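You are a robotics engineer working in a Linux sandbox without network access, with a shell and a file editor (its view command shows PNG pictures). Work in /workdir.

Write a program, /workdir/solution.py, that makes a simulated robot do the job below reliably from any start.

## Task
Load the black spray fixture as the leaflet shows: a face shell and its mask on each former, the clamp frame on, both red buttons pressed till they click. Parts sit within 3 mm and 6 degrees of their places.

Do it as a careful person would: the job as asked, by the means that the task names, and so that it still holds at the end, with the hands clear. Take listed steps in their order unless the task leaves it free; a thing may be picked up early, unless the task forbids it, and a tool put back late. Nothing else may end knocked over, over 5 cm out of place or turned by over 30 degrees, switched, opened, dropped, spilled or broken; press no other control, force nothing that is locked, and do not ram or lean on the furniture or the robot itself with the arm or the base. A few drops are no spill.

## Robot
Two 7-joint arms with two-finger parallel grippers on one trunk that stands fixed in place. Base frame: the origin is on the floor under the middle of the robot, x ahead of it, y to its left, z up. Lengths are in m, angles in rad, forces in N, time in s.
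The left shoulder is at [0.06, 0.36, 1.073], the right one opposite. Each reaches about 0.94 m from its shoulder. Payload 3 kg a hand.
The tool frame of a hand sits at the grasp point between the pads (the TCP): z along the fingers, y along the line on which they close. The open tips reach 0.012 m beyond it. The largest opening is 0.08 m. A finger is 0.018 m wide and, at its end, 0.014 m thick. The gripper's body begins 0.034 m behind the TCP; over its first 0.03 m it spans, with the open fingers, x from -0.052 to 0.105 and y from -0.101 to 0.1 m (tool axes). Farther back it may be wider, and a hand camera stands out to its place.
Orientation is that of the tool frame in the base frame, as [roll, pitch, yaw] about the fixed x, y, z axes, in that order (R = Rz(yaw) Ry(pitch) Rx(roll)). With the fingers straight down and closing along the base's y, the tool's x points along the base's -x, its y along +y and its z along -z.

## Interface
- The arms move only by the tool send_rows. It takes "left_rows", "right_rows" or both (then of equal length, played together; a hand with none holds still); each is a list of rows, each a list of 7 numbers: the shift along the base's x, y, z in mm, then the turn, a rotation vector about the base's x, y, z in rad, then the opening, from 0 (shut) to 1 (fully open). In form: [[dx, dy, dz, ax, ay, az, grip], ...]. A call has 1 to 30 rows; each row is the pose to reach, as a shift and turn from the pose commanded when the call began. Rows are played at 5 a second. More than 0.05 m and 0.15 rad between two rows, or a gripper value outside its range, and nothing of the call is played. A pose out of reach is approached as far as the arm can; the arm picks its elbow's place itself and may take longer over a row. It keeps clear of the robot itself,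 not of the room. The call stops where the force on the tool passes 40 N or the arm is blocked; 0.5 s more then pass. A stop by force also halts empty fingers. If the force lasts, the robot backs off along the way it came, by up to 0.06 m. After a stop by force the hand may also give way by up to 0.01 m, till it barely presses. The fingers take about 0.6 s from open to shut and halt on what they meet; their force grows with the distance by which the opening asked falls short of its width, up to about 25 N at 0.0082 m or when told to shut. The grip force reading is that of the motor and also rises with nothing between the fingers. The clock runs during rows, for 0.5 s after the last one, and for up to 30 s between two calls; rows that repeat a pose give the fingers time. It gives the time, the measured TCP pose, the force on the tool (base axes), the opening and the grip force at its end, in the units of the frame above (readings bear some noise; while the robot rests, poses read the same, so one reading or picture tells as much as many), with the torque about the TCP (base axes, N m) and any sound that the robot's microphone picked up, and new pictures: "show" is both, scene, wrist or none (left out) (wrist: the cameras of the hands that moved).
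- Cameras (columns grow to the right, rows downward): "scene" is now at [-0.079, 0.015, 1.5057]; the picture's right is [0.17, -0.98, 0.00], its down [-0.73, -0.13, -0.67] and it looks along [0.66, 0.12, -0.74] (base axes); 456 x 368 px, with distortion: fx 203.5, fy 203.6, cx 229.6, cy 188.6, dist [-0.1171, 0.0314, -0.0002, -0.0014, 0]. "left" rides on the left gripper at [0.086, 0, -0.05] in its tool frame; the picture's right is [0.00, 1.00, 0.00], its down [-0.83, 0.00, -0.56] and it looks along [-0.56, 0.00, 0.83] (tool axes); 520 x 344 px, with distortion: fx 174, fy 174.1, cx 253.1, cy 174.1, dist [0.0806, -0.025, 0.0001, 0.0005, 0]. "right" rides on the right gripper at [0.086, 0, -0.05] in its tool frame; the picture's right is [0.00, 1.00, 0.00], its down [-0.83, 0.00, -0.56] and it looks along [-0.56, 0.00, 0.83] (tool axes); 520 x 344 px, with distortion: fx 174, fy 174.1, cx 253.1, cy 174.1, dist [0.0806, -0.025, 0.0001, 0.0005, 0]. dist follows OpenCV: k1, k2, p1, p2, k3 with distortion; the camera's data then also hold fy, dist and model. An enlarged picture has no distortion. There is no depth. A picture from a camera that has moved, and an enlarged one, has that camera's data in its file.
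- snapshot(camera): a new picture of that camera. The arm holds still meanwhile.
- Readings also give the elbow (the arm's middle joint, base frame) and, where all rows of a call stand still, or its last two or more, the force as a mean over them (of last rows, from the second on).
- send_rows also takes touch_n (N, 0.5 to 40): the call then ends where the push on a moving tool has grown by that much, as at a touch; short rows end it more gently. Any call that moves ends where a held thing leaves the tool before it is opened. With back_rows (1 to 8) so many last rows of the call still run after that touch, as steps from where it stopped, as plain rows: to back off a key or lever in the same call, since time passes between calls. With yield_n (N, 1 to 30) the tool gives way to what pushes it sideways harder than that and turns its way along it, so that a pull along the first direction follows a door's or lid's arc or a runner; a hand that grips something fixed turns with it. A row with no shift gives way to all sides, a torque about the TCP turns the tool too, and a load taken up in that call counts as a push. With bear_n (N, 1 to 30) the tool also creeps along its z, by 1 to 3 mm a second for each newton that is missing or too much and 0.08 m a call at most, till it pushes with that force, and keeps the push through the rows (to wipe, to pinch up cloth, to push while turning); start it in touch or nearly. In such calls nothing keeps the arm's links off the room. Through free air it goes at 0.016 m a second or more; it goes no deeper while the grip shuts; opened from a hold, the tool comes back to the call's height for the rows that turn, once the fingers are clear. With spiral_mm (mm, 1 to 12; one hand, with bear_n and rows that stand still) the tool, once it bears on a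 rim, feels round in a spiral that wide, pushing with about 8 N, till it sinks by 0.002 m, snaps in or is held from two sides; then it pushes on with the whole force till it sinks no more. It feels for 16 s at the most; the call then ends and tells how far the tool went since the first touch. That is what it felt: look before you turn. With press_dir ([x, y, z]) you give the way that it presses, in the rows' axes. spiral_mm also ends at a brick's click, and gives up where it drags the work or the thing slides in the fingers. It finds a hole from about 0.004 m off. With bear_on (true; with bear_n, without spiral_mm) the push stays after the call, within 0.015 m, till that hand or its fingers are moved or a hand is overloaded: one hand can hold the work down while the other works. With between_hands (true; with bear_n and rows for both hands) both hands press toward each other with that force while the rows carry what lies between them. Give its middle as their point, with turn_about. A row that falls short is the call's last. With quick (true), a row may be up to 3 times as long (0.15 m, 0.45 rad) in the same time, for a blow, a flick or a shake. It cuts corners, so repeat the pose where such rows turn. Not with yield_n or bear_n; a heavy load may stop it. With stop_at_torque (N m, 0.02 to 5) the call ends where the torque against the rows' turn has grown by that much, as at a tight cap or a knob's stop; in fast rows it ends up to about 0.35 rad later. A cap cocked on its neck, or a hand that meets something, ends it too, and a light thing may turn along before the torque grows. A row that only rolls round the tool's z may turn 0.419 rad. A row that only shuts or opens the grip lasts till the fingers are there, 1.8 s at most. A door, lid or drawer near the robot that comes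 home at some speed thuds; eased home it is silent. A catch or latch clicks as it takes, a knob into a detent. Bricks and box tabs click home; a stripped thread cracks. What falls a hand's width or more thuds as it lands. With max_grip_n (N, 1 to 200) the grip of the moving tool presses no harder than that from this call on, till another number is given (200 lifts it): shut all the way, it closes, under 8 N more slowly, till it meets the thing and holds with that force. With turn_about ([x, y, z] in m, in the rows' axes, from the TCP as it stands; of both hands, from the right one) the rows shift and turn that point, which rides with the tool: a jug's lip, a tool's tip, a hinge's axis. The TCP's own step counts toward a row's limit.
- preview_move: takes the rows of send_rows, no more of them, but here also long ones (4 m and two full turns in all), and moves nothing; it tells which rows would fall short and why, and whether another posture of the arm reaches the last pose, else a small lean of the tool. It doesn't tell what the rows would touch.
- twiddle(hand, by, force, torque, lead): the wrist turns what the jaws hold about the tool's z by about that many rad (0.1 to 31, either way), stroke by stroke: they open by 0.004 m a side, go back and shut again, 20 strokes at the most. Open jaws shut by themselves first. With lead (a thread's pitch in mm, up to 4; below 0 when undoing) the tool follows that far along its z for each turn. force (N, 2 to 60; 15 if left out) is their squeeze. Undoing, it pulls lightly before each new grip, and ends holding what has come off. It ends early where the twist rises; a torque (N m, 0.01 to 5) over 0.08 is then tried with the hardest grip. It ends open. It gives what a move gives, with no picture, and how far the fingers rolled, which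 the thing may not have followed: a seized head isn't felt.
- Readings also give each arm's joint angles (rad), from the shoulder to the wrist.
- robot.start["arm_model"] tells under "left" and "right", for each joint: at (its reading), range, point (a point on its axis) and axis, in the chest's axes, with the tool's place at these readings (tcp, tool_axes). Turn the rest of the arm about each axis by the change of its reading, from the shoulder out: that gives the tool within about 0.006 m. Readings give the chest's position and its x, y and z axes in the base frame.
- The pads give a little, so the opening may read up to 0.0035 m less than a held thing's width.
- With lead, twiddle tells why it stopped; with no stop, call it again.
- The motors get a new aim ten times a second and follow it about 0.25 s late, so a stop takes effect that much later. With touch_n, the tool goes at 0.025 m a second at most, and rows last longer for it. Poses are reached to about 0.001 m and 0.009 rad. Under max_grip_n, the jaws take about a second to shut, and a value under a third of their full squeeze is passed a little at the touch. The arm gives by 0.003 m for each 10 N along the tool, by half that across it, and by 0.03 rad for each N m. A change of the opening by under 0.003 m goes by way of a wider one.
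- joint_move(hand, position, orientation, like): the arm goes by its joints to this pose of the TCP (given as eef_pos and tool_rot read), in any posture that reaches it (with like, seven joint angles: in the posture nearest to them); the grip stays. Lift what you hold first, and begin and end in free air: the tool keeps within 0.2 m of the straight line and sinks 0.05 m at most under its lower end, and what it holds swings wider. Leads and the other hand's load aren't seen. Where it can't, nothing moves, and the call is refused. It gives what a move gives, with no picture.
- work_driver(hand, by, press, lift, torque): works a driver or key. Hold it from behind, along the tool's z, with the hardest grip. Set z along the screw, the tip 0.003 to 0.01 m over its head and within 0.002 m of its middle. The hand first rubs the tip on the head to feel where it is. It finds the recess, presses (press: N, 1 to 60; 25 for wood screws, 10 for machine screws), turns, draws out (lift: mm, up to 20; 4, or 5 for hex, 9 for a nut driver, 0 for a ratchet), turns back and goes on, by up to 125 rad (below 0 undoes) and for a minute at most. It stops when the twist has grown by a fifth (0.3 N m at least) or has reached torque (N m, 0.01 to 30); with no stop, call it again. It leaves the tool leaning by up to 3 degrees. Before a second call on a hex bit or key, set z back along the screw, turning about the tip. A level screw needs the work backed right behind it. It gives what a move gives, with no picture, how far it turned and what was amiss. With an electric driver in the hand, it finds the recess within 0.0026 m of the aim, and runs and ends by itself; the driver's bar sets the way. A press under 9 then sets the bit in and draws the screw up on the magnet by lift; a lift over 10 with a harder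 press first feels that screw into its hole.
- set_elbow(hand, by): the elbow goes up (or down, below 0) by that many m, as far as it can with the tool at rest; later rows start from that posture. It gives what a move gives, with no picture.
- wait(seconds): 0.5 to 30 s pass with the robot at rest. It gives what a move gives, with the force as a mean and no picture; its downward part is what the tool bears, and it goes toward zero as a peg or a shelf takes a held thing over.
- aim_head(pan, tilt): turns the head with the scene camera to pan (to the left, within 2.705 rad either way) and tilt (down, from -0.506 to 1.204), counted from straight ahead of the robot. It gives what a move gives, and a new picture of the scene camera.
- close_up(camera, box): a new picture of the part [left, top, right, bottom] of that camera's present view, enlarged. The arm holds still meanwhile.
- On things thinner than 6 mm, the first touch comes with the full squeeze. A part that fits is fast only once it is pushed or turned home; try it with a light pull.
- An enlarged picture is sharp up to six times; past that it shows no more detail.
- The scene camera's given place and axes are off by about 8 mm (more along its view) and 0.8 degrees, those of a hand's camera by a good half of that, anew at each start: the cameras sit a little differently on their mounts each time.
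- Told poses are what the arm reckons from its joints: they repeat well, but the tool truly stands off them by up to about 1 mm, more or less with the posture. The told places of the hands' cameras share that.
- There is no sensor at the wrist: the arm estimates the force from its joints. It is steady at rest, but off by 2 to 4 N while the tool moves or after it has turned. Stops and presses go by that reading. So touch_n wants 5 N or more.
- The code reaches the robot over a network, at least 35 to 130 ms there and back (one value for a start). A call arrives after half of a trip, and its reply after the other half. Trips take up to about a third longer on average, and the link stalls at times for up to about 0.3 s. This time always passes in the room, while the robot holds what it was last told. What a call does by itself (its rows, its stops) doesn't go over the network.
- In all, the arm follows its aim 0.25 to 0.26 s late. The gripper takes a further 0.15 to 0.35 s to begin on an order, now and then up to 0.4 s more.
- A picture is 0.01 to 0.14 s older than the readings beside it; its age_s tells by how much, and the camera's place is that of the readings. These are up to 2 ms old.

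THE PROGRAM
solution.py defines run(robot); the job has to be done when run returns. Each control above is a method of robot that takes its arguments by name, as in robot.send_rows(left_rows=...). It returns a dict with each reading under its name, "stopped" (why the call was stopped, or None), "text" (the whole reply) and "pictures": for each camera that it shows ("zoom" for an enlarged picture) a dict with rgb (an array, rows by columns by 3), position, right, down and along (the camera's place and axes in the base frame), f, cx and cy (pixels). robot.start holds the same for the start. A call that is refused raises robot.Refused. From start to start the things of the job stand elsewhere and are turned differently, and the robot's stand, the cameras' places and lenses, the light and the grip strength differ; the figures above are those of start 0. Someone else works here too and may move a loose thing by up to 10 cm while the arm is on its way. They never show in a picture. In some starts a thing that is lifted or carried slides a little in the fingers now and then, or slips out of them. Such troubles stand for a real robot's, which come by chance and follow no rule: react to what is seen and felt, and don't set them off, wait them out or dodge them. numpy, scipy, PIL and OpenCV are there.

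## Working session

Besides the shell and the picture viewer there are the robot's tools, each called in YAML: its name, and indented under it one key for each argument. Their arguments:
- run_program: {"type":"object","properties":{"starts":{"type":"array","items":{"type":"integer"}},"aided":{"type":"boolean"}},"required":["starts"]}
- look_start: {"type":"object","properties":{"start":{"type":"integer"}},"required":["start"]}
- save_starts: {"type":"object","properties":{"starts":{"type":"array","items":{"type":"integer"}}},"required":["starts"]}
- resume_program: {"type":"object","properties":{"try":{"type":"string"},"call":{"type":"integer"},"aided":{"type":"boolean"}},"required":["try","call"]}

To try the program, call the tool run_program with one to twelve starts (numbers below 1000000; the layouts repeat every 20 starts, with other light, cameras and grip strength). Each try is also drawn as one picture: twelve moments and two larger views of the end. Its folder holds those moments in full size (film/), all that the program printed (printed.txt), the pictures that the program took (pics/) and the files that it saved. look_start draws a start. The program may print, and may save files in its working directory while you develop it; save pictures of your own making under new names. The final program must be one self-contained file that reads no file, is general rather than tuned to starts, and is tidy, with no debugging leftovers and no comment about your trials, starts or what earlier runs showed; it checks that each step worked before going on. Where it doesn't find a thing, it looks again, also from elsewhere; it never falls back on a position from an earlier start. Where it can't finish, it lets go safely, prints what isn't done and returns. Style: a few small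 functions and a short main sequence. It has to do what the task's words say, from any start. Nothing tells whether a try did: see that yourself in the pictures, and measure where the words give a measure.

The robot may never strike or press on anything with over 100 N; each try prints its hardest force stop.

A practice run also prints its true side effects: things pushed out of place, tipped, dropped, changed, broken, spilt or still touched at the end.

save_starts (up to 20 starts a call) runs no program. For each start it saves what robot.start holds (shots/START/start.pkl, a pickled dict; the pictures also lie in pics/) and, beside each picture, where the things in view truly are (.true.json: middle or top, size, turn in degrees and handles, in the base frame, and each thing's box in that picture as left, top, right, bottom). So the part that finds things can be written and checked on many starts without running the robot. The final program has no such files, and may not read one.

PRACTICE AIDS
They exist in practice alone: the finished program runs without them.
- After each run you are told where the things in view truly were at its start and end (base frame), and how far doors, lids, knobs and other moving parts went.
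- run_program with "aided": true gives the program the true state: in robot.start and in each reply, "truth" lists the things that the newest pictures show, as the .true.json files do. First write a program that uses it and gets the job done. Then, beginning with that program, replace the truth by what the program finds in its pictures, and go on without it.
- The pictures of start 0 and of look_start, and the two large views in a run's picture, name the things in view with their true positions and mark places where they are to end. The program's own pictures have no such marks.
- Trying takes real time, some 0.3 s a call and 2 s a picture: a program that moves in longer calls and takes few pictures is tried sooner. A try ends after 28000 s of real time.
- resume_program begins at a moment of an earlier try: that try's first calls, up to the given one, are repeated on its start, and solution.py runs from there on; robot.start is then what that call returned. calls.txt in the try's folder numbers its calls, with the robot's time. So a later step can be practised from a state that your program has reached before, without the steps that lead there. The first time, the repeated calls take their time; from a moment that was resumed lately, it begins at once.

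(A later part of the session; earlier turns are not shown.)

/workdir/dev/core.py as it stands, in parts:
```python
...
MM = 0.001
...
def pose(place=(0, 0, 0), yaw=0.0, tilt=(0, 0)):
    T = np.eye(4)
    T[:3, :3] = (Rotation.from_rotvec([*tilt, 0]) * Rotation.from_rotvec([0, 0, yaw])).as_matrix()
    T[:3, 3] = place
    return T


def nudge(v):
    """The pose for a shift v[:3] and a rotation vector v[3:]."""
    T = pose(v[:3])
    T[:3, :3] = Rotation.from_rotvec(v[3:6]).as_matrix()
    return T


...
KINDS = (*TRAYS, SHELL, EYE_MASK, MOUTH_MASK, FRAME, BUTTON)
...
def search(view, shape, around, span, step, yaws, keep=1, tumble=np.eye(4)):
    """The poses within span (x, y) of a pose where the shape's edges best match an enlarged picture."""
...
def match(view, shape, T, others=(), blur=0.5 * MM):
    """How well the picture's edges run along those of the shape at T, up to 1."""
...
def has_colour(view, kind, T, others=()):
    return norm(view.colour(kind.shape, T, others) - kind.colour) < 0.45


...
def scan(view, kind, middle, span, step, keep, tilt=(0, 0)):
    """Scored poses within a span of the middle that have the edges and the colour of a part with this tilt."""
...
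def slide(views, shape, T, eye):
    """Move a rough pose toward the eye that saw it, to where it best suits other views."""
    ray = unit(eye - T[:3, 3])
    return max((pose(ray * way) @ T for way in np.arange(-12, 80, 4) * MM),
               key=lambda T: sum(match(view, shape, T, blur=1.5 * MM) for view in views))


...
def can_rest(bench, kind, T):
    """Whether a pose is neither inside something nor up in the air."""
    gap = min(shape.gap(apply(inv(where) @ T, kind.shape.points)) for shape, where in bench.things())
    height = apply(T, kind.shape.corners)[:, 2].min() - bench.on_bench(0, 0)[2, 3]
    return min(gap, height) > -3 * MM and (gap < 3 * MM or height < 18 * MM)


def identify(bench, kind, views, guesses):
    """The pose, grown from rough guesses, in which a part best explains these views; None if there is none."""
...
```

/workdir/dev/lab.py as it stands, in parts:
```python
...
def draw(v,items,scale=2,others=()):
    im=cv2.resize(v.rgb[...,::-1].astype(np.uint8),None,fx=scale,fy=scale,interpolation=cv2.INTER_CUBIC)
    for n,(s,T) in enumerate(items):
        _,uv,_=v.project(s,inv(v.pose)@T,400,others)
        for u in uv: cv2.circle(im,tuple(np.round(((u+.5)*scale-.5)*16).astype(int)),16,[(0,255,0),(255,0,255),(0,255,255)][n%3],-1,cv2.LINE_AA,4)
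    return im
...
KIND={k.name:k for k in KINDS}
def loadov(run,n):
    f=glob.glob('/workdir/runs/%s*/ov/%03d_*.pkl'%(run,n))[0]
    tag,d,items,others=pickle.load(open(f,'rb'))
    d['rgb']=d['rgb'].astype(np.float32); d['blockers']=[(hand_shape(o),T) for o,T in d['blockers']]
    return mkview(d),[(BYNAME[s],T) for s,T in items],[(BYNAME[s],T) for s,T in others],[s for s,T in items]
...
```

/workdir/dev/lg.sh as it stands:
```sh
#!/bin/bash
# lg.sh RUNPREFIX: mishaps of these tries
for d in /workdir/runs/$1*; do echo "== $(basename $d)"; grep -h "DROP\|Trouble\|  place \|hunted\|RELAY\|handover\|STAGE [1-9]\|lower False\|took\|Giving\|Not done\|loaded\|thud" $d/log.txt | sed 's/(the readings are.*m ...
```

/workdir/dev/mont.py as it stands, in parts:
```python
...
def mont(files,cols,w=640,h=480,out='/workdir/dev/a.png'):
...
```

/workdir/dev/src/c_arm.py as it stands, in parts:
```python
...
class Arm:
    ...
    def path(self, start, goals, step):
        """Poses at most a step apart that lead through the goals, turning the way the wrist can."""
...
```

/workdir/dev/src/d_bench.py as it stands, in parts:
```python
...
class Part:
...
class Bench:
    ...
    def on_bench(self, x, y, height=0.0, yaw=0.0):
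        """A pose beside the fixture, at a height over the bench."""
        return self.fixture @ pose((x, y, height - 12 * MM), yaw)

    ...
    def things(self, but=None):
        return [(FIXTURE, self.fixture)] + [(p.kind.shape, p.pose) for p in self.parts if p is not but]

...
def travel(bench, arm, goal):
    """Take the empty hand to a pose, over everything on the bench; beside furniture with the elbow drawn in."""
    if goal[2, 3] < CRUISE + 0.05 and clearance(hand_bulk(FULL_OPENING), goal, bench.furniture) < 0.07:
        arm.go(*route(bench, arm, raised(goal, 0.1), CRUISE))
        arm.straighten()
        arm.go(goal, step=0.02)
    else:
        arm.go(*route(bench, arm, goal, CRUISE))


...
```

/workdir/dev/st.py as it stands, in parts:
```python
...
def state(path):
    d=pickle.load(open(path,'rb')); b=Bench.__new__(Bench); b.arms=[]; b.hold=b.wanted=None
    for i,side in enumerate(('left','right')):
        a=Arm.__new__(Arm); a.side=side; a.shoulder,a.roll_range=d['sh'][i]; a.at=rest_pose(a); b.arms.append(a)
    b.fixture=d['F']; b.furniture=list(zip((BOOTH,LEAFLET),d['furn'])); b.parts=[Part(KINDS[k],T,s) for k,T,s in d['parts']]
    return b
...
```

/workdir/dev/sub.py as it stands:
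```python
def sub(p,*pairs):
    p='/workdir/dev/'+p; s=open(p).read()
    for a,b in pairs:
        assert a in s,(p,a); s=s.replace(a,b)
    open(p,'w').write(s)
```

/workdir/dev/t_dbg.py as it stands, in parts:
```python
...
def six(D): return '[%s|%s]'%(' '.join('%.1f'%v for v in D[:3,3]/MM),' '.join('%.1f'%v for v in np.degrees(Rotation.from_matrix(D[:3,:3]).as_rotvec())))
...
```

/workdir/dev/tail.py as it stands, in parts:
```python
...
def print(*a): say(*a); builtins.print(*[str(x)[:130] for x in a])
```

```bash
cd /workdir/runs; grep -h "LEANT" 041*/log.txt | head; grep -h "straighten\|width\|^ *[0-9]* grip\|Trouble\|STAGE\|place" 041_start504/log.txt | cut -c1-200; grep -h -A1 "grip .*mask" 041_start50[08]/log.txt | cut -c1-200
```

```text
   6   straighten left (0.3296 0.4806 1.1235 y-0 t0.2) [-0.07 -0.9  -0.28  2.67 -0.22  1.36 -0.2 ] -> [-0.45 -0.86  0.02  2.67  0.02  1.33 -0.44] 1.5 s 
  12   straighten right (0.3300 -0.4795 1.1228 y0 t0.3) [-0.17 -0.88 -0.2   2.67 -0.15  1.34 -0.26] -> [-0.4  -0.86 -0.01  2.67 -0.01  1.33 -0.41] 1.2 s 
  44   straighten left (0.3296 0.4804 1.1231 y0 t0.1) [-0.65 -0.87  0.18  2.67  0.14  1.34 -0.56] -> [-0.41 -0.86 -0.    2.67 -0.01  1.33 -0.41] 1.2 s 
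  75   straighten right (0.3303 -0.4798 1.1237 y0 t0.3) [-0.65 -0.87  0.18  2.67  0.15  1.34 -0.57] -> [-0.41 -0.86 -0.    2.67 -0.01  1.33 -0.42] 1.2 s 
 156 grip face shell left grasp [6.4 2.0 23.0|0.0 0.0 -21.2] at (0.5094 -0.2285 0.7531 y-15 t0.2)
 162   width 42.1 clock 103.4 [ 0.56  1.09  0.51  1.25 -0.56  0.93  0.54] in-plane [-0.91  0.28]
 200   straighten left (0.3293 0.4796 1.1227 y0 t0.3) [-0.53 -0.87  0.09  2.68  0.07  1.33 -0.49] -> [-0.43 -0.87  0.01  2.68  0.01  1.32 -0.42] 1.0 s 
 218 grip face shell right grasp [6.4 -2.0 16.0|0.0 0.0 21.2] at (0.5912 -0.2279 0.7531 y20 t0.2)
 224   width 42.4 clock 142.9 [ 0.02  0.58  0.2   2.17 -0.26  0.42 -0.31] in-plane [0.24 0.48]
 265   straighten right (0.3302 -0.4797 1.1233 y-0 t0.2) [-0.04 -0.9  -0.29  2.66 -0.23  1.36 -0.18] -> [-0.45 -0.85  0.02  2.67  0.02  1.33 -0.43] 1.5 s 
 287 grip face shell left grasp [6.4 -2.0 16.0|0.0 0.0 21.2] at (0.5085 -0.1614 0.7531 y13 t0.2)
 293   width 42.3 clock 186.3 [ 0.38  0.98  0.57  1.54 -0.67  0.82  1.8 ] in-plane [-0.85  1.44]
 333   straighten left (0.3296 0.4797 1.1226 y-0 t0.2) [-0.67 -0.88  0.2   2.67  0.16  1.34 -0.58] -> [-0.4  -0.86 -0.01  2.67 -0.01  1.33 -0.41] 1.3 s 
 351 Trouble: a face shell is not where it was
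 361   straighten right (0.3306 -0.4802 1.1238 y0 t0.4) [-0.38 -0.86 -0.04  2.67 -0.03  1.32 -0.39] -> [-0.41 -0.86 -0.    2.67 -0.01  1.32 -0.41] 0.8 s 
 403 STAGE 0 face shell 141 hints
 442 [46, 47]   place  (0.5306 -0.2104 0.7533 y-14 t0.9) 0.94 0.83 middle [ 529.58 -210.02  761.78] 13 s
 469 grip face shell right grasp [6.4 -2.0 16.0|-0.0 -0.0 -158.8] at (0.5293 -0.2103 0.7533 y-13 t0.3)
 475   width 42.4 clock 289.5 [-0.32  0.56  0.52  2.32 -0.7   0.42 -2.48] in-plane [0.3  2.98]
 513   straighten right (0.3294 -0.4800 1.1228 y0 t0.5) [-0.5  -0.86  0.06  2.67  0.05  1.33 -0.47] -> [-0.42 -0.86 -0.    2.67  0.    1.33 -0.42] 1.0 s 
 528   straighten left (0.6111 0.4192 0.9468 y-87 t0.3) [-0.38  0.19  0.28  2.18 -0.07  0.78 -1.58] -> [-0.16  0.18  0.05  2.18 -0.01  0.78 -1.62] 1.3 s 
 541 grip brass eye mask left grasp [0.0 19.5 19.0|-0.0 -0.0 -90.0] at (0.6137 0.3979 0.7529 y3 t0.0)
 549   width 67.6 clock 337.3 [-0.11  0.56  0.01  2.16 -0.01  0.42 -1.62] in-plane [ 0.1  -1.63]
 583   straighten left (0.3302 0.4799 1.1230 y-0 t0.4) [-0.08 -0.89 -0.27  2.66 -0.21  1.35 -0.21] -> [-0.45 -0.86  0.02  2.67  0.02  1.33 -0.45] 1.4 s 
 599   straighten left (0.7308 0.4621 0.9467 y88 t0.1) [-0.68  0.62  0.63  1.65 -0.41  1.02  1.62] -> [-0.11  0.52 -0.05  1.66  0.04  0.97  1.36] 2.0 s 
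 610 grip brass eye mask left grasp [0.0 -19.5 19.0|0.0 0.0 90.0] at (0.7316 0.4799 0.7528 y-2 t0.1)
 618   width 67.6 clock 381.4 [-0.1   0.82 -0.05  1.65  0.05  0.67  1.35] in-plane [0.15 1.38]
 661   straighten left (0.3294 0.4798 1.1226 y0 t0.3) [ 0.24 -1.   -0.5   2.65 -0.41  1.44  0.01] -> [-0.54 -0.86  0.09  2.67  0.08  1.33 -0.49] 2.1 s 
 677   straighten left (0.5975 0.4950 0.9508 y94 t0.1) [-1.14  0.28  0.92  2.17 -0.31  0.82  1.61] -> [-0.22  0.17 -0.02  2.18  0.    0.79  1.39] 2.4 s 
 689 grip steel mouth mask left grasp [0.0 -19.5 23.0|0.0 0.0 90.0] at (0.5969 0.5145 0.7529 y4 t0.0)
 697   width 67.3 clock 430.6 [-0.22  0.55 -0.02  2.18  0.03  0.41  1.36] in-plane [0.25 1.38]
 745   straighten left (0.3300 0.4797 1.1236 y-0 t0.3) [ 0.33 -1.04 -0.56  2.64 -0.47  1.47  0.07] -> [-0.59 -0.87  0.13  2.67  0.11  1.34 -0.53] 2.4 s 
 774 grip steel mouth mask left grasp [0.0 -19.5 23.0|-0.0 -0.0 -90.0] at (0.7476 0.3931 0.7528 y2 t0.0)
 782   width 67.3 clock 479.0 [-0.57  1.    0.67  1.56 -0.76  0.86 -1.14] in-plane [ 0.02 -1.55]
 824   straighten left (0.3298 0.4798 1.1231 y-0 t0.3) [-0.71 -0.88  0.22  2.67  0.18  1.35 -0.61] -> [-0.41 -0.86 -0.01  2.67 -0.01  1.33 -0.41] 1.4 s 
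 838   straighten left (0.6960 0.1255 0.9500 y-91 t0.4) [ 0.11  0.54  0.29  1.65 -0.18  0.99 -1.13] -> [ 0.33  0.52  0.02  1.65 -0.01  0.98 -1.23] 1.3 s 
 854 grip clamp frame left grasp [0.0 0.0 15.0|-0.0 -0.0 -90.0] at (0.6970 0.1260 0.7605 y-1 t0.1)
 863   width 61.9 clock 526.1 [ 0.32  0.81  0.04  1.65 -0.04  0.68 -1.22] in-plane [-0.35 -1.24]
 904   straighten left (0.3304 0.4793 1.1228 y-0 t0.1) [ 0.05 -0.92 -0.36  2.66 -0.29  1.38 -0.12] -> [-0.45 -0.86  0.02  2.67  0.02  1.33 -0.45] 1.7 s 
 919   straighten left (0.6912 -0.0773 0.9410 y2 t0.5) [ 0.3   0.94  0.53  1.07 -0.45  1.25  0.83] -> [ 0.57  0.87  0.07  1.08 -0.05  1.2   0.67] 1.6 s 
 928 grip red button left grasp [0.0 0.0 18.0|0.0 0.0 0.0] at (0.6918 -0.0772 0.7488 y-1 t0.1)
 934   width 23.4 clock 567.9 [ 0.57  1.13  0.07  1.07 -0.08  0.94  0.62] in-plane [-0.61  0.58]
 980   straighten left (0.3294 0.4802 1.1227 y-0 t0.4) [-0.07 -0.89 -0.27  2.67 -0.21  1.36 -0.2 ] -> [-0.45 -0.86  0.02  2.67  0.02  1.33 -0.44] 1.5 s 
 993   straighten right (0.6947 -0.2304 0.9418 y1 t0.2) [-0.11  0.46  0.35  1.8  -0.19  0.91  0.3 ] -> [0.2  0.44 0.   1.8  0.   0.91 0.18] 1.4 s 
1003 grip red button right grasp [0.0 0.0 18.0|0.0 0.0 0.0] at (0.6956 -0.2305 0.7489 y1 t0.1)
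1008   width 23.2 clock 613.4 [ 0.2   0.76  0.    1.78 -0.    0.6   0.19] in-plane [ 0.2  -0.19]
1053   straighten right (0.3313 -0.4802 1.1230 y-0 t0.4) [ 0.04 -0.91 -0.36  2.65 -0.29  1.38 -0.12] -> [-0.45 -0.85  0.03  2.67  0.01  1.32 -0.44] 2.4 s 
 395 grip brass eye mask left grasp [0.0 19.5 19.0|0.0 0.0 90.0] at (0.6869 0.3458 0.7539 y-10 t0.1)
 403   width 67.3 clock 244.9 [ 0.01  0.7  -0.02  1.88  0.03  0.56  1.37] in-plane [0.01 1.39]
--
 465 grip brass eye mask left grasp [0.0 -19.5 19.0|-0.0 -0.0 -90.0] at (0.8221 0.4424 0.7539 y-4 t0.1)
 472   width 67.3 clock 288.5 [-0.11  1.1   0.04  1.11 -0.04  0.93 -1.72] in-plane [ 0.08 -1.73]
--
 535 grip steel mouth mask left grasp [0.0 -19.5 19.0|-0.0 -0.0 -90.0] at (0.8186 0.3586 0.7538 y-0 t0.1)
 544   width 67.2 clock 332.9 [ 0.01  1.07  0.02  1.16 -0.03  0.91 -1.53] in-plane [-0.03 -1.55]
--
 616 grip steel mouth mask left grasp [41.3 0.8 30.2|-14.1 -9.4 -111.8] at (0.6897 0.4961 0.7518 y-161 t3.6)
 622   width 15.0 clock 381.0 [-0.04  0.63 -0.15  2.   -0.22  0.52  1.55] in-plane [0.21 1.3 ]
--
 657 grip steel mouth mask left grasp [0.0 19.5 19.0|-0.0 -0.0 -90.0] at (0.3981 0.0391 0.7529 y115 t0.1)
 664   width 67.3 clock 407.8 [ 0.58  0.41  0.17  2.49 -0.27  0.26  1.42] in-plane [-0.8   1.22]
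--
 407 grip brass eye mask left grasp [0.0 19.5 19.0|-0.0 -0.0 -90.0] at (0.6878 0.3643 0.7536 y15 t0.0)
 415   width 67.3 clock 253.9 [-0.06  0.69  0.02  1.9  -0.02  0.56 -1.33] in-plane [ 0.04 -1.34]
--
 478 grip brass eye mask left grasp [0.0 -19.5 19.0|0.0 0.0 90.0] at (0.7851 0.4712 0.7535 y10 t0.1)
 487   width 67.3 clock 298.1 [-0.1   0.98 -0.04  1.34  0.04  0.82  1.61] in-plane [0.13 1.63]
--
 557 grip steel mouth mask left grasp [0.0 19.5 19.0|-0.0 -0.0 -90.0] at (0.8036 0.3892 0.7536 y14 t0.1)
 564   width 67.0 clock 347.7 [-0.09  1.    0.03  1.29 -0.04  0.84 -1.37] in-plane [ 0.07 -1.39]
--
 633 grip steel mouth mask left grasp [41.6 -1.5 29.9|28.0 -18.7 109.8] at (0.6413 0.4938 0.7522 y-5 t2.9)
 638    move left STOP stopped in row 8 (left hand): touch miss [0.2 -0.5 0.6|-0.3 -0.2 -0.1] F [ 1.7 -1.   2.7] w23.2 
--
 694 grip steel mouth mask right grasp [0.0 19.5 19.0|0.0 0.0 90.0] at (0.3984 0.0616 0.7525 y-114 t0.1)
 701   width 67.0 clock 437.6 [ 0.2   0.67  0.6   2.15 -0.76  0.53  1.8 ] in-plane [ 0.86 -1.29]
```

```bash
cd /workdir/dev; python3 - <<'EOF'
from sub import sub
sub('src/d_bench.py',("bench.furniture) < 0.07:","bench.furniture) < 0.12:"))
EOF
./build.sh tail.py; cat lab.py st.py ov.py; cat hb2.py | head -60; ./lg.sh 037_start63 60
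```

```text
import re,pickle,glob,sys,time,json
from core import *
from mont import mont
np.set_printoptions(precision=3,suppress=True,linewidth=170)
NAMES={'white face shell':SHELL,'brass eye mask':EYE_MASK,'steel mouth mask':MOUTH_MASK,'blue clamp frame':FRAME,'red clamp button':BUTTON}
HALF={SHELL:.0085,EYE_MASK:.011,MOUTH_MASK:.011,FRAME:.007,BUTTON:.011}
def truths():
    out={};cur=None
    for l in open('/workdir/dev/truths.txt'):
        if l.startswith('START'): cur=out.setdefault(int(l.split()[1]),[]);continue
        m=re.match(r'\s+(.*?) \[(.*?)\] \[(.*?)\] (\S+) ',l)
        if m and m[1] in NAMES:
            k=NAMES[m[1]];p=np.array(eval(m[2]));p[2]-=HALF[k]
            cur.append((k,pose(p,np.radians(float(m[4])+90))))
    return out
TR=truths()
def mkview(d):
    v=View.__new__(View);v.__dict__.update(d);v.heed=np.float32(d.get("heed",1));return v
def surveys():
    for f in sorted(glob.glob('/workdir/runs/*/survey.pkl')):
        n=int(f.split('start')[1].split('/')[0]);d=pickle.load(open(f,'rb'))
        yield n,d['F'],d['furn'],[(T,mkview(v)) for T,v in d['views']]
def draw(v,items,scale=2,others=()):
    im=cv2.resize(v.rgb[...,::-1].astype(np.uint8),None,fx=scale,fy=scale,interpolation=cv2.INTER_CUBIC)
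    for n,(s,T) in enumerate(items):
        _,uv,_=v.project(s,inv(v.pose)@T,400,others)
        for u in uv: cv2.circle(im,tuple(np.round(((u+.5)*scale-.5)*16).astype(int)),16,[(0,255,0),(255,0,255),(0,255,255)][n%3],-1,cv2.LINE_AA,4)
    return im
BYNAME={k.name:k.shape for k in KINDS}; BYNAME.update(tray0=TRAYS[0].shape,tray1=TRAYS[1].shape); BYNAME.update(fixture=FIXTURE,booth=BOOTH,leaflet=LEAFLET)
KIND={k.name:k for k in KINDS}
def loadov(run,n):
    f=glob.glob('/workdir/runs/%s*/ov/%03d_*.pkl'%(run,n))[0]
    tag,d,items,others=pickle.load(open(f,'rb'))
    d['rgb']=d['rgb'].astype(np.float32); d['blockers']=[(hand_shape(o),T) for o,T in d['blockers']]
    return mkview(d),[(BYNAME[s],T) for s,T in items],[(BYNAME[s],T) for s,T in others],[s for s,T in items]
def showov(run,ns,cols=3,w=520,h=374,raw=False):
    ims=[]
    for n in ns:
        v,items,others,_=loadov(run,n); im=draw(v,[] if raw else items,2,others); cv2.putText(im,str(n),(8,30),0,1,(0,255,255),2); ims.append(im)
    mont(ims,cols,w,h)
from lab import *
def state(path):
    d=pickle.load(open(path,'rb')); b=Bench.__new__(Bench); b.arms=[]; b.hold=b.wanted=None
    for i,side in enumerate(('left','right')):
        a=Arm.__new__(Arm); a.side=side; a.shoulder,a.roll_range=d['sh'][i]; a.at=rest_pose(a); b.arms.append(a)
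    b.fixture=d['F']; b.furniture=list(zip((BOOTH,LEAFLET),d['furn'])); b.parts=[Part(KINDS[k],T,s) for k,T,s in d['parts']]
    return b
def six(D): return '[%s|%s]'%(' '.join('%.1f'%v for v in D[:3,3]/MM),' '.join('%.0f'%v for v in np.degrees(Rotation.from_matrix(D[:3,:3]).as_rotvec())))
def table(b,part,goal,lean=1,arms=(0,)):
    for a in (b.arms[i] for i in arms):
        for g in part.kind.grasps:
            if g.use<=lean:
                H=part.pose@g.pose; o=g.width+GAP
                print(a.side,six(g.pose),'yaw %.0f flaw %.1f'%(np.degrees(yaw_of(H)),g.flaw),'reach',a.reaches(H),'margin %.2f'%a.roll_margin(H),'things %.1f furn %.1f'%(clearance(H,o,b.things(but=part))/MM,clearance(H,o,b.furniture)/MM),'awk %.1f + %.1f'%(awkwardness(b,a,part,H,o),awkwardness(b,a,part,goal@g.pose,o)))
from lab import *
a=sys.argv[1:]; raw='raw' in a; a=[x for x in a if x!='raw']
ns=list(map(int,a[1:])); c=min(len(ns),2 if len(ns)<=4 else 3)
showov(a[0],ns,c,780 if c<=2 else 520,540 if c<=2 else 374,raw)
from st import *
import os
def cases():
    out=[]
    for run in sorted(glob.glob('/workdir/runs/02[79]*')+glob.glob('/workdir/runs/03*')):
        if not os.path.exists(run+'/log.txt'): continue
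        L=open(run+'/log.txt').read().split('\n'); nl=0; name=os.path.basename(run)
        for i,l in enumerate(L):
            if ' LOAD ' in l: nl=int(l.split()[2])
            if 'HUNT' in l and i+1<len(L) and 'tiles' in L[i+1]:
                kind=KIND[l.split('HUNT ')[1][:-5]]; ns=eval(L[i+1].split('tiles')[1]); truth=None
                for m in L[i+2:i+30]:
                    if 'HUNT' in m: break
                    if '  place  (' in m: truth=np.array(m.split('middle [')[1].split(']')[0].split(),float)/1000; break
                truth={('027_start44',47):(0.676,0.129,0.78),('027_start44',63):(0.676,0.129,0.78),('027_start58',86):(0.541,0.052,0.778),('027_start58',102):(0.541,0.052,0.778),('027_start54',47):(0.50,0.085,0.785),
                  ('032_start308',113):(0.641,0.494,0.763),('032_start308',145):(0.641,0.494,0.763)}.get((name,ns[0]),truth)
                if truth is not None and os.path.exists(run+'/state_t%d.pkl'%nl): out.append((name,nl,kind,ns,np.array(truth),l.split()[-1]))
    return out
def tiles_of(name,nl,ns):
    b=state('/workdir/runs/%s/state_t%d.pkl'%(name,nl))
    return b,[(b.on_bench(x,y),loadov(name,n)[0]) for (x,y),n in zip(TILES,ns)]
def off(view,P,truth):
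    e=view.pose[:3,3]; r=unit(P-e); d=truth-e
    return norm(d-r*(d@r))
def rank(kind,H,truth):
    places=[]
    for k,(T,v) in enumerate(H):
        P=middle_of(kind,T)[:3,3]
        if all(norm((P-Q)[:2])>0.02 for Q in places):
            if off(v,P,truth)<0.018: return len(places)
            places.append(P)
    return 99
if __name__=='__main__':
    for c in cases(): print(c[0],c[1],c[2].name,c[3][0],c[4],c[5])
== 037_start63
 169   choose took 4 s
 247 DROP none, blind face shell (0.6050 -0.2245 0.7541 y17 t0.2) no trace
 247 Trouble: injected loss of sight
 305 [38, 39]   place NONE (0.2593 -0.3222 0.8135 y-0 t0.0) 0.06 0.17 middle [ 258.34 -322.24  821.98] 2 s
 320 [40, 41]   place NONE (0.2950 -0.3317 0.7931 y-0 t0.0) 0.09 0.06 middle [ 293.97 -331.7   801.61] 3 s
 320 STAGE 1 face shell 0 hints
 333 STAGE 2 face shell 41 hints
 365 [48, 49]   place  (0.6048 -0.2245 0.7546 y16 t0.4) 0.82 0.78 middle [ 603.83 -224.81  763.12] 21 s
 558 DROP brass eye mask 8 20 (0.6139 0.3141 0.8287 y-82 t0.1)
 562 Trouble: injected drop
 706 [81, 82]   place  (0.6238 0.3202 0.7637 y11 t0.5) 0.85 0.85 middle [623.71 320.29 774.72] 25 s
 899 DROP steel mouth mask 17 32 (0.6547 0.1758 0.8160 y-84 t0.7)
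 903 Trouble: injected drop
1078 [107, 108]   place  (0.6880 0.2466 0.7560 y8 t7.2) 0.84 0.81 middle [689.43 246.64 766.9 ] 35 s
1118 DROP steel mouth mask 3 20 (0.6682 0.2320 0.8138 y-83 t12.1)
1120 Trouble: injected drop
1387 [123, 124]   place  (0.6887 0.2476 0.7561 y7 t7.1) 0.86 0.81 middle [690.08 247.63 767.02] 36 s
1431 Trouble: the left arm was stopped ( 16 (left hand): the held thing left the tool)
1626 [139, 140]   place NONE (0.7637 0.1667 0.7743 y11 t149.0) 0.23 0.13 middle [758.34 168.59 764.84] 28 s
1652 [141, 142]   place NONE (0.7278 0.1308 0.7900 y-169 t149.0) 0.15 0.17 middle [722.45 132.69 780.62] 6 s
1675 [143, 144]   place NONE (0.6603 0.1540 0.8015 y-27 t149.0) 0.06 0.11 middle [654.64 153.67 792.07] 8 s
1695 [145, 146]   place NONE (0.7018 0.1782 0.7470 y132 t28.6) 0.12 0.04 middle [706.85 176.61 756.61] 7 s
1695 STAGE 1 steel mouth mask 8 hints
1708 [147, 148]   place NONE (0.6719 0.2421 0.7724 y6 t7.1) 0.06 0.05 middle [673.3  242.07 783.31] 1 s
1717 [149, 150]   place NONE (0.7131 0.3823 0.7915 y15 t0.1) 0.07 0.01 middle [713.05 382.31 802.5 ] 1 s
1731 STAGE 2 steel mouth mask 52 hints
1742 [157, 158]   place NONE (0.3965 0.1848 0.7505 y79 t0.0) 0.18 0.20 middle [396.45 184.83 761.54] 1 s
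1751 [159, 160]   place NONE (0.6386 0.1531 0.7567 y-164 t0.0) -0.00 0.07 middle [638.58 153.14 767.7 ] 1 s
1760 [161, 162]   place NONE (0.3774 0.1887 0.7472 y79 t0.0) 0.22 0.21 middle [377.41 188.71 758.15] 1 s
1768 [163, 164]   place NONE (0.4066 0.4330 0.7538 y127 t0.0) 0.18 0.26 middle [406.65 433.   764.84] 1 s
1857 STAGE 3 steel mouth mask 150 hints
1912 [171, 172]   place NONE (0.7218 0.0779 0.7928 y164 t149.0) 0.21 0.17 middle [716.35  76.55 783.38] 24 s
1938 [173, 174]   place NONE (0.7787 0.0662 0.7665 y169 t149.0) 0.26 0.29 middle [773.3   64.3  757.04] 2 s
1952 [175, 176]   place NONE (0.7789 0.1167 0.7665 y159 t149.0) 0.25 0.12 middle [773.33 115.82 757.07] 4 s
1967 [177, 178]   place NONE (0.7365 0.0966 0.7663 y169 t149.0) 0.25 0.23 middle [731.12  94.69 756.83] 4 s
2016 STAGE 4 steel mouth mask 56 hints
2042 [185, 186]   place NONE (0.5611 0.1795 0.7476 y-85 t0.0) 0.33 0.29 middle [561.14 179.45 758.65] 15 s
2077 [187, 188]   place NONE (0.8493 -0.0115 0.7846 y79 t0.0) 0.18 0.10 middle [849.28 -11.48 795.59] 8 s
2104 [189, 190]   place NONE (0.3916 0.4060 0.7538 y101 t0.0) 0.36 0.24 middle [391.61 406.01 764.84] 8 s
2125 [191, 192]   place NONE (0.5376 -0.0493 0.7625 y90 t0.0) 0.15 0.17 middle [537.6  -49.35 773.51] 0 s
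2188 STAGE 5 steel mouth mask 149 hints
2235 [199, 200]   place NONE (0.4006 0.4030 0.7758 y43 t180.0) 0.13 0.22 middle [400.61 403.   764.84] 9 s
2261 [201, 202]   place NONE (0.8503 -0.2517 0.7954 y-127 t90.0) 0.06 0.12 middle [ 848.97 -262.61  795.43] 3 s
2273 [203, 204]   place NONE (0.8543 -0.2509 0.8054 y-127 t90.0) 0.14 0.21 middle [ 852.94 -261.85  805.39] 2 s
2287 [205, 206]   place NONE (0.5496 -0.2527 0.7738 y-111 t90.0) 0.02 0.39 middle [ 551.29 -263.54  773.8 ] 2 s
2383 Trouble: no steel mouth mask was found
2402 STAGE 1 steel mouth mask 8 hints
2416 [224, 225]   place NONE (0.5837 0.4335 0.7939 y10 t0.0) 0.04 0.15 middle [583.69 433.55 804.87] 2 s
2427 [226, 227]   place NONE (0.6747 0.2430 0.7697 y6 t7.1) 0.06 0.05 middle [676.1  242.98 780.59] 1 s
2437 [228, 229]   place NONE (0.7131 0.3823 0.7915 y15 t0.1) 0.06 0.01 middle [713.05 382.31 802.5 ] 1 s
2453 STAGE 2 steel mouth mask 53 hints
2466 [236, 237]   place NONE (0.5880 -0.0508 0.7448 y180 t0.0) 0.34 0.35 middle [588.   -50.79 755.85] 1 s
2480 [238, 239]   place NONE (0.4236 0.4106 0.7508 y79 t0.0) 0.18 0.10 middle [423.64 410.63 761.82] 1 s
2489 [240, 241]   place NONE (0.4196 0.4636 0.7479 y79 t0.0) 0.12 0.15 middle [419.61 463.63 758.91] 0 s
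2506 [242, 243]   place NONE (0.8572 -0.1892 0.7967 y90 t0.0) 0.18 0.14 middle [ 857.17 -189.25  807.69] 1 s
2556 STAGE 3 steel mouth mask 149 hints
2596 [250, 251]   place NONE (0.5915 0.0654 0.7904 y54 t180.0) 0.18 0.24 middle [591.54  65.41 779.37] 0 s
2623 [252, 253]   place NONE (0.7305 0.1106 0.7848 y5 t149.0) 0.22 0.17 middle [725.37 112.97 775.41] 18 s
2656 [254, 255]   place NONE (0.7305 0.0203 0.7662 y164 t149.0) 0.24 0.15 middle [725.04  18.88 756.77] 10 s
2676 [256, 257]   place NONE (0.7336 0.0566 0.7662 y164 t149.0) 0.27 0.15 middle [728.08  55.27 756.79] 5 s
```

```bash
cd /workdir/dev; grep -h "  place  (" ../runs/037_start63/log.txt | tail -2; python3 ov.py 037_start63 143 144 497 498
```

```text
4373 [497, 498]   place  (0.6498 0.1515 0.7657 y69 t28.6) 0.81 0.85 middle [654.87 153.1  775.31] 23 s
4512 [518, 519]   place  (0.7276 0.0792 0.7615 y175 t0.6) 0.85 0.83 middle [727.71  79.22 768.5 ] 10 s
```

View /workdir/dev/a.png

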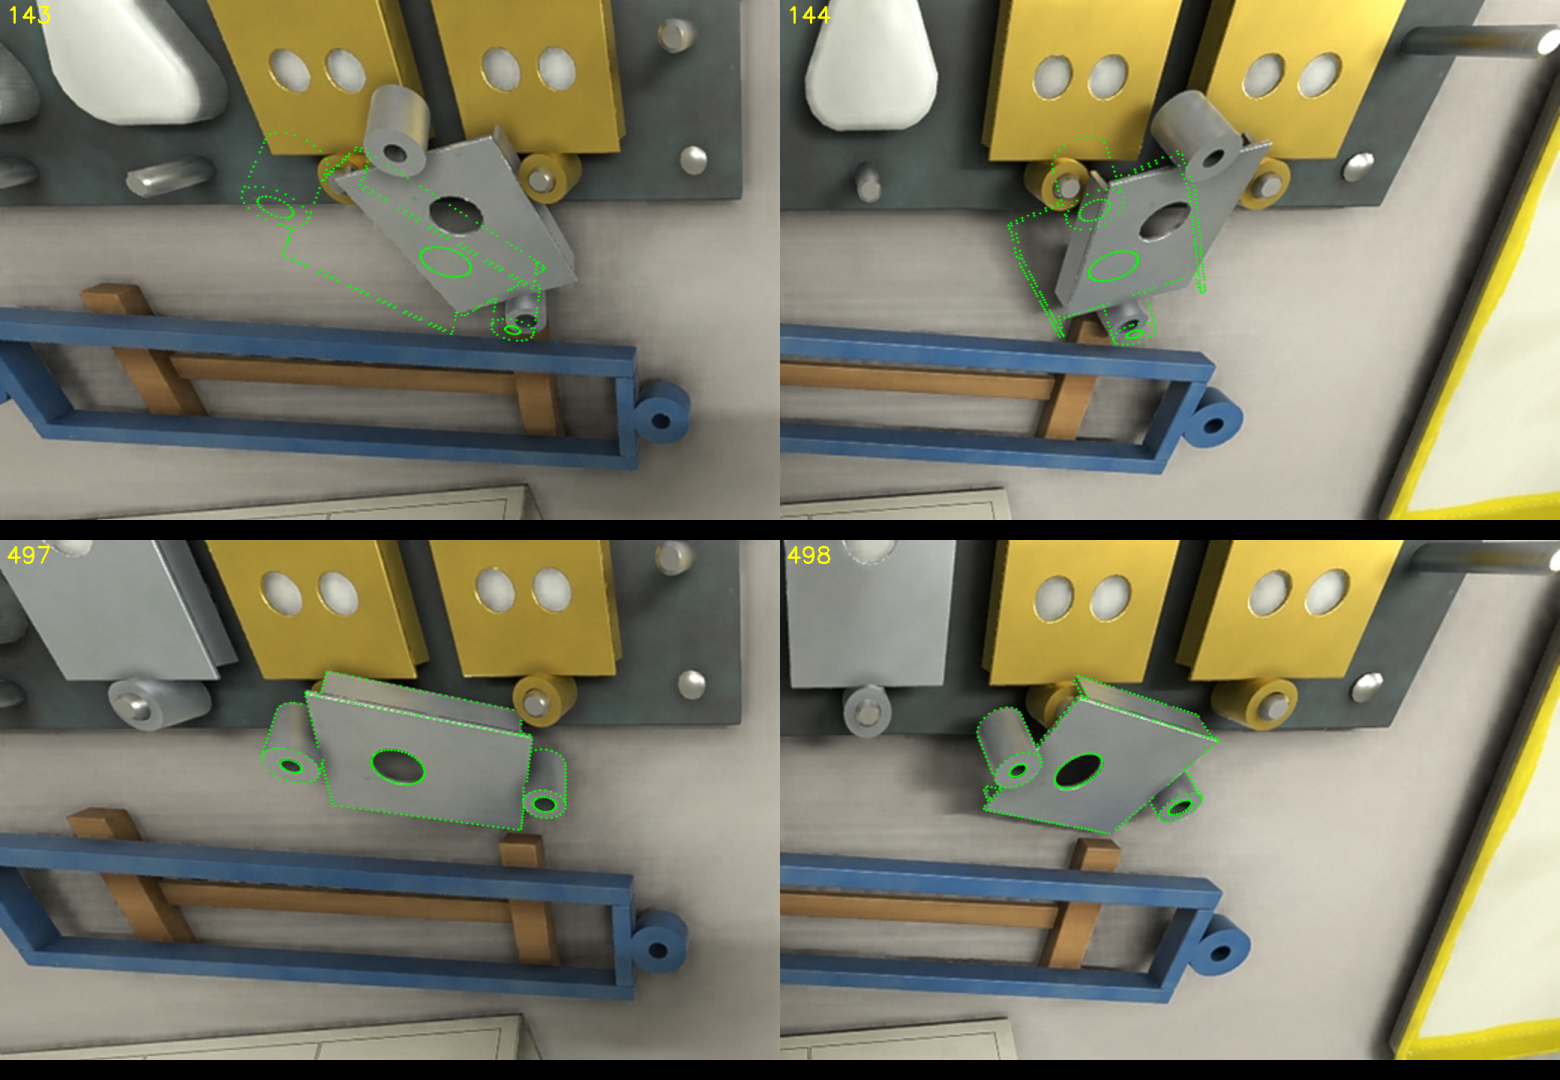

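```bash
cd /workdir/dev; cat > vis.py <<'EOF'
from st import *
import os
def visits():
    out=[]
    for run in sorted(glob.glob('/workdir/runs/02[79]*')+glob.glob('/workdir/runs/0[34]*')):
        if not os.path.exists(run+'/log.txt'): continue
        name=os.path.basename(run)
        for l in open(run+'/log.txt'):
            m=re.search(r'\[(\d+), (\d+)\]   place (NONE)? .* t([\d.]+)\) (\S+) (\S+) middle \[(.*?)\]',l)
            if m: out.append((name,int(m[1]),not m[3],float(m[4]),np.array(m[7].split(),float)/1000))
    return out
def case(name,n):
    (v0,items,others,names),(v1,*_)=loadov(name,n),loadov(name,n+1)
    b=state(sorted(glob.glob('/workdir/runs/%s/state_*.pkl'%name))[0])
    b.parts=[Part(next(k for k in KINDS if k.shape is s),T) for s,T in others[1:]]
    return b,KIND[names[0]],[v0,v1],items[0][1]
if __name__=='__main__':
    V=visits(); print(len(V),sum(v[2] for v in V))
    print([(v[0][:3]+v[0][9:],v[1],round(v[3])) for v in V if v[2] and v[3]>5])
    for i,v in enumerate(V):
        if not v[2]:
            nxt=next((w for w in V[i+1:] if w[0]==v[0] and w[2]),None)
            if nxt and norm((nxt[4]-v[4])[:2])<0.045: print('missed?',v[0],v[1],'->',nxt[1],nxt[3],((nxt[4]-v[4])*1000).round())
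EOF
python3 vis.py
```

```text
503 96
[('02749', 37, 166), ('02749', 60, 163), ('02749', 81, 156), ('02749', 134, 179), ('02755', 37, 30), ('02755', 83, 156), ('02756', 40, 167), ('02757', 34, 178), ('02757', 58, 178), ('02757', 94, 178), ('02758', 55, 10), ('02758', 74, 20), ('02937', 85, 11), ('02944', 42, 178), ('02944', 82, 30), ('02944', 108, 31), ('02954', 46, 151), ('02954', 225, 88), ('02955', 84, 8), ('02957', 39, 162), ('02957', 71, 156), ('03054', 11, 88), ('031203', 54, 10), ('032203', 42, 20), ('032216', 38, 14), ('032308', 48, 162), ('033414', 42, 162), ('033448', 47, 18), ('03760', 34, 18), ('03760', 100, 20), ('03760', 118, 20), ('03760', 136, 20), ('03760', 162, 6), ('03763', 107, 7), ('03763', 123, 7), ('03763', 497, 29), ('03765', 99, 14), ('03765', 122, 8), ('03771', 51, 176), ('03771', 94, 178), ('03773', 128, 22), ('03773', 164, 29), ('03776', 42, 17), ('03776', 62, 17), ('03776', 122, 70), ('03776', 151, 20), ('03776', 188, 30), ('03776', 204, 30)]
missed? 029_start54 98 -> 225 88.0 [-3.  0. -3.]
missed? 029_start54 106 -> 225 88.0 [  0.  -6. -15.]
missed? 029_start54 135 -> 225 88.0 [  0.  -6. -15.]
missed? 029_start54 157 -> 225 88.0 [  3.  -3. -18.]
missed? 029_start54 179 -> 225 88.0 [-2. -6. -3.]
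missed? 029_start54 201 -> 225 88.0 [ 0. -5. -6.]
missed? 037_start63 143 -> 497 28.6 [  0.  -1. -17.]
missed? 037_start63 159 -> 497 28.6 [16. -0.  8.]
missed? 037_start63 264 -> 497 28.6 [-3. -1. 14.]
missed? 037_start71 129 -> 133 0.2 [29.  4.  7.]
missed? 037_start71 131 -> 133 0.2 [ 34. -17.   2.]
missed? 037_start73 160 -> 164 29.4 [18. 21. 22.]
missed? 037_start76 88 -> 122 69.7 [-3.  1. -1.]
missed? 037_start76 92 -> 122 69.7 [-4. 32. 31.]
missed? 037_start76 94 -> 122 69.7 [  9.  26. -16.]
missed? 037_start76 108 -> 122 69.7 [-3.  1. -1.]
```

```bash
cd /workdir/dev; cat > ls1.py <<'EOF'
from vis import *
def ring(ts,n): return [(t*np.cos(w),t*np.sin(w)) for t in ts for w in np.arange(n)*2*np.pi/n]
def closer(b,kind,views,place,tilts,keep=30):
    middle=pose((*place[:2],b.on_bench(0,0,kind.lies_at+10*MM)[2,3]))
    hits=[(s,T,v) for v in views for t in tilts for s,T in scan(v,kind,middle,0.04,2.5*MM,2,t)]
    hits.sort(key=lambda h:-h[0])
    slid=[slide(views,kind.shape,T,v.pose[:3,3]) for _,T,v in hits[:keep]]
    sc=[sum(match(v,kind.shape,T,blur=1.5*MM) for v in views) for T in slid]
    return [slid[i] for i in np.argsort(sc)[::-1]]
if __name__=='__main__':
    V={(v[0],v[1]):v for v in visits()}
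    hard=[('037_start63',143),('037_start63',159),('037_start63',264),('037_start76',88),('037_start76',92),('037_start76',108),('029_start54',98),('029_start54',106),('037_start73',160),('037_start71',51)]
    for key in hard[int(sys.argv[1])::2]:
        b,kind,views,R=case(*key)
        for nm,tilts in (('std',kind.tumbles),('fine',[(0,0),(np.pi,0)]+ring((0.45,0.95,1.57,2.2,2.7),8))):
            t=time.time(); G=closer(b,kind,views,V[key][4],tilts); t1=time.time()
            T=identify(b,kind,views,G[:8])
            print(key,kind.name,nm,'%.0f+%.0f s'%(t1-t,time.time()-t1),None if T is None else (six(T),[round(match(v,kind.shape,T,b.things()),2) for v in views]),flush=True)
EOF
export OMP_NUM_THREADS=1; (timeout 550 python3 ls1.py 0 > o0.txt &  timeout 550 python3 ls1.py 1 > o1.txt; wait); cat o0.txt o1.txt
```

```text
('037_start63', 143) steel mouth mask std 10+19 s ('[644.8 168.6 772.7|-10 27 10]', [np.float64(0.83), np.float64(0.81)])
('037_start63', 143) steel mouth mask fine 15+19 s ('[644.9 168.6 772.7|-10 27 10]', [np.float64(0.83), np.float64(0.81)])
('037_start63', 264) steel mouth mask std 10+20 s ('[649.9 151.6 765.8|9 29 68]', [np.float64(0.84), np.float64(0.81)])
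('037_start63', 264) steel mouth mask fine 19+19 s ('[649.9 151.6 765.8|9 29 68]', [np.float64(0.84), np.float64(0.81)])
('037_start76', 92) face shell std 4+10 s None
('037_start76', 92) face shell fine 8+11 s ('[488.5 -54.2 781.7|-58 -39 -7]', [np.float64(0.96), np.float64(0.9)])
('029_start54', 98) red button std 1+5 s ('[495.6 167.5 788.9|125 -2 -128]', [np.float64(0.67), np.float64(0.59)])
('029_start54', 98) red button fine 4+5 s ('[486.1 160.3 780.3|-5 -34 -152]', [np.float64(0.56), np.float64(0.66)])
('037_start73', 160) steel mouth mask std 8+18 s ('[509.2 51.4 776.7|27 12 4]', [np.float64(0.72), np.float64(0.74)])
('037_start73', 160) steel mouth mask fine 17+20 s ('[509.2 51.4 776.7|27 12 4]', [np.float64(0.72), np.float64(0.74)])
('037_start63', 159) steel mouth mask std 10+18 s ('[644.6 168.6 772.3|-10 27 10]', [np.float64(0.81), np.float64(0.75)])
('037_start63', 159) steel mouth mask fine 14+19 s ('[644.6 168.6 772.3|-10 27 10]', [np.float64(0.81), np.float64(0.75)])
('037_start76', 88) face shell std 4+10 s None
('037_start76', 88) face shell fine 6+11 s None
('037_start76', 108) face shell std 5+11 s None
('037_start76', 108) face shell fine 8+11 s None
('029_start54', 106) red button std 2+4 s ('[486.1 160.4 780.7|-8 -37 -151]', [np.float64(0.58), np.float64(0.62)])
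('029_start54', 106) red button fine 5+5 s ('[486.0 160.4 780.8|-27 6 27]', [np.float64(0.58), np.float64(0.62)])
('037_start71', 51) face shell std 4+11 s ('[506.0 -163.1 772.2|-177 -12 -4]', [np.float64(0.67), np.float64(0.81)])
('037_start71', 51) face shell fine 6+9 s ('[505.9 -163.1 772.2|-177 -11 -4]', [np.float64(0.67), np.float64(0.81)])
```

```bash
cd /workdir/dev; python3 - <<'EOF'
from vis import *
def P(s):
    a,b=s.strip('[]').split('|'); return nudge(np.r_[np.array(a.split(),float)/1000,np.radians(np.array(b.split(),float))])
ims=[]
for key,s in ((('037_start76',88),'[488.5 -54.2 781.7|-58 -39 -7]'),(('029_start54',98),'[495.6 167.5 788.9|125 -2 -128]'),(('037_start71',51),'[506.0 -163.1 772.2|-177 -12 -4]')):
    b,kind,views,R=case(*key); ims+=[draw(v,[(kind.shape,P(s))],2,b.things()) for v in views]
    print([round(match(v,kind.shape,P(s),b.things()),2) for v in views],[has_colour(v,kind,P(s)) for v in views],can_rest(b,kind,P(s)))
mont(ims,2,700,440)
EOF
```

```text
[np.float64(0.95), np.float64(0.9)] [np.True_, np.True_] True
[np.float64(0.66), np.float64(0.6)] [np.True_, np.True_] True
[np.float64(0.67), np.float64(0.81)] [np.True_, np.True_] True
```

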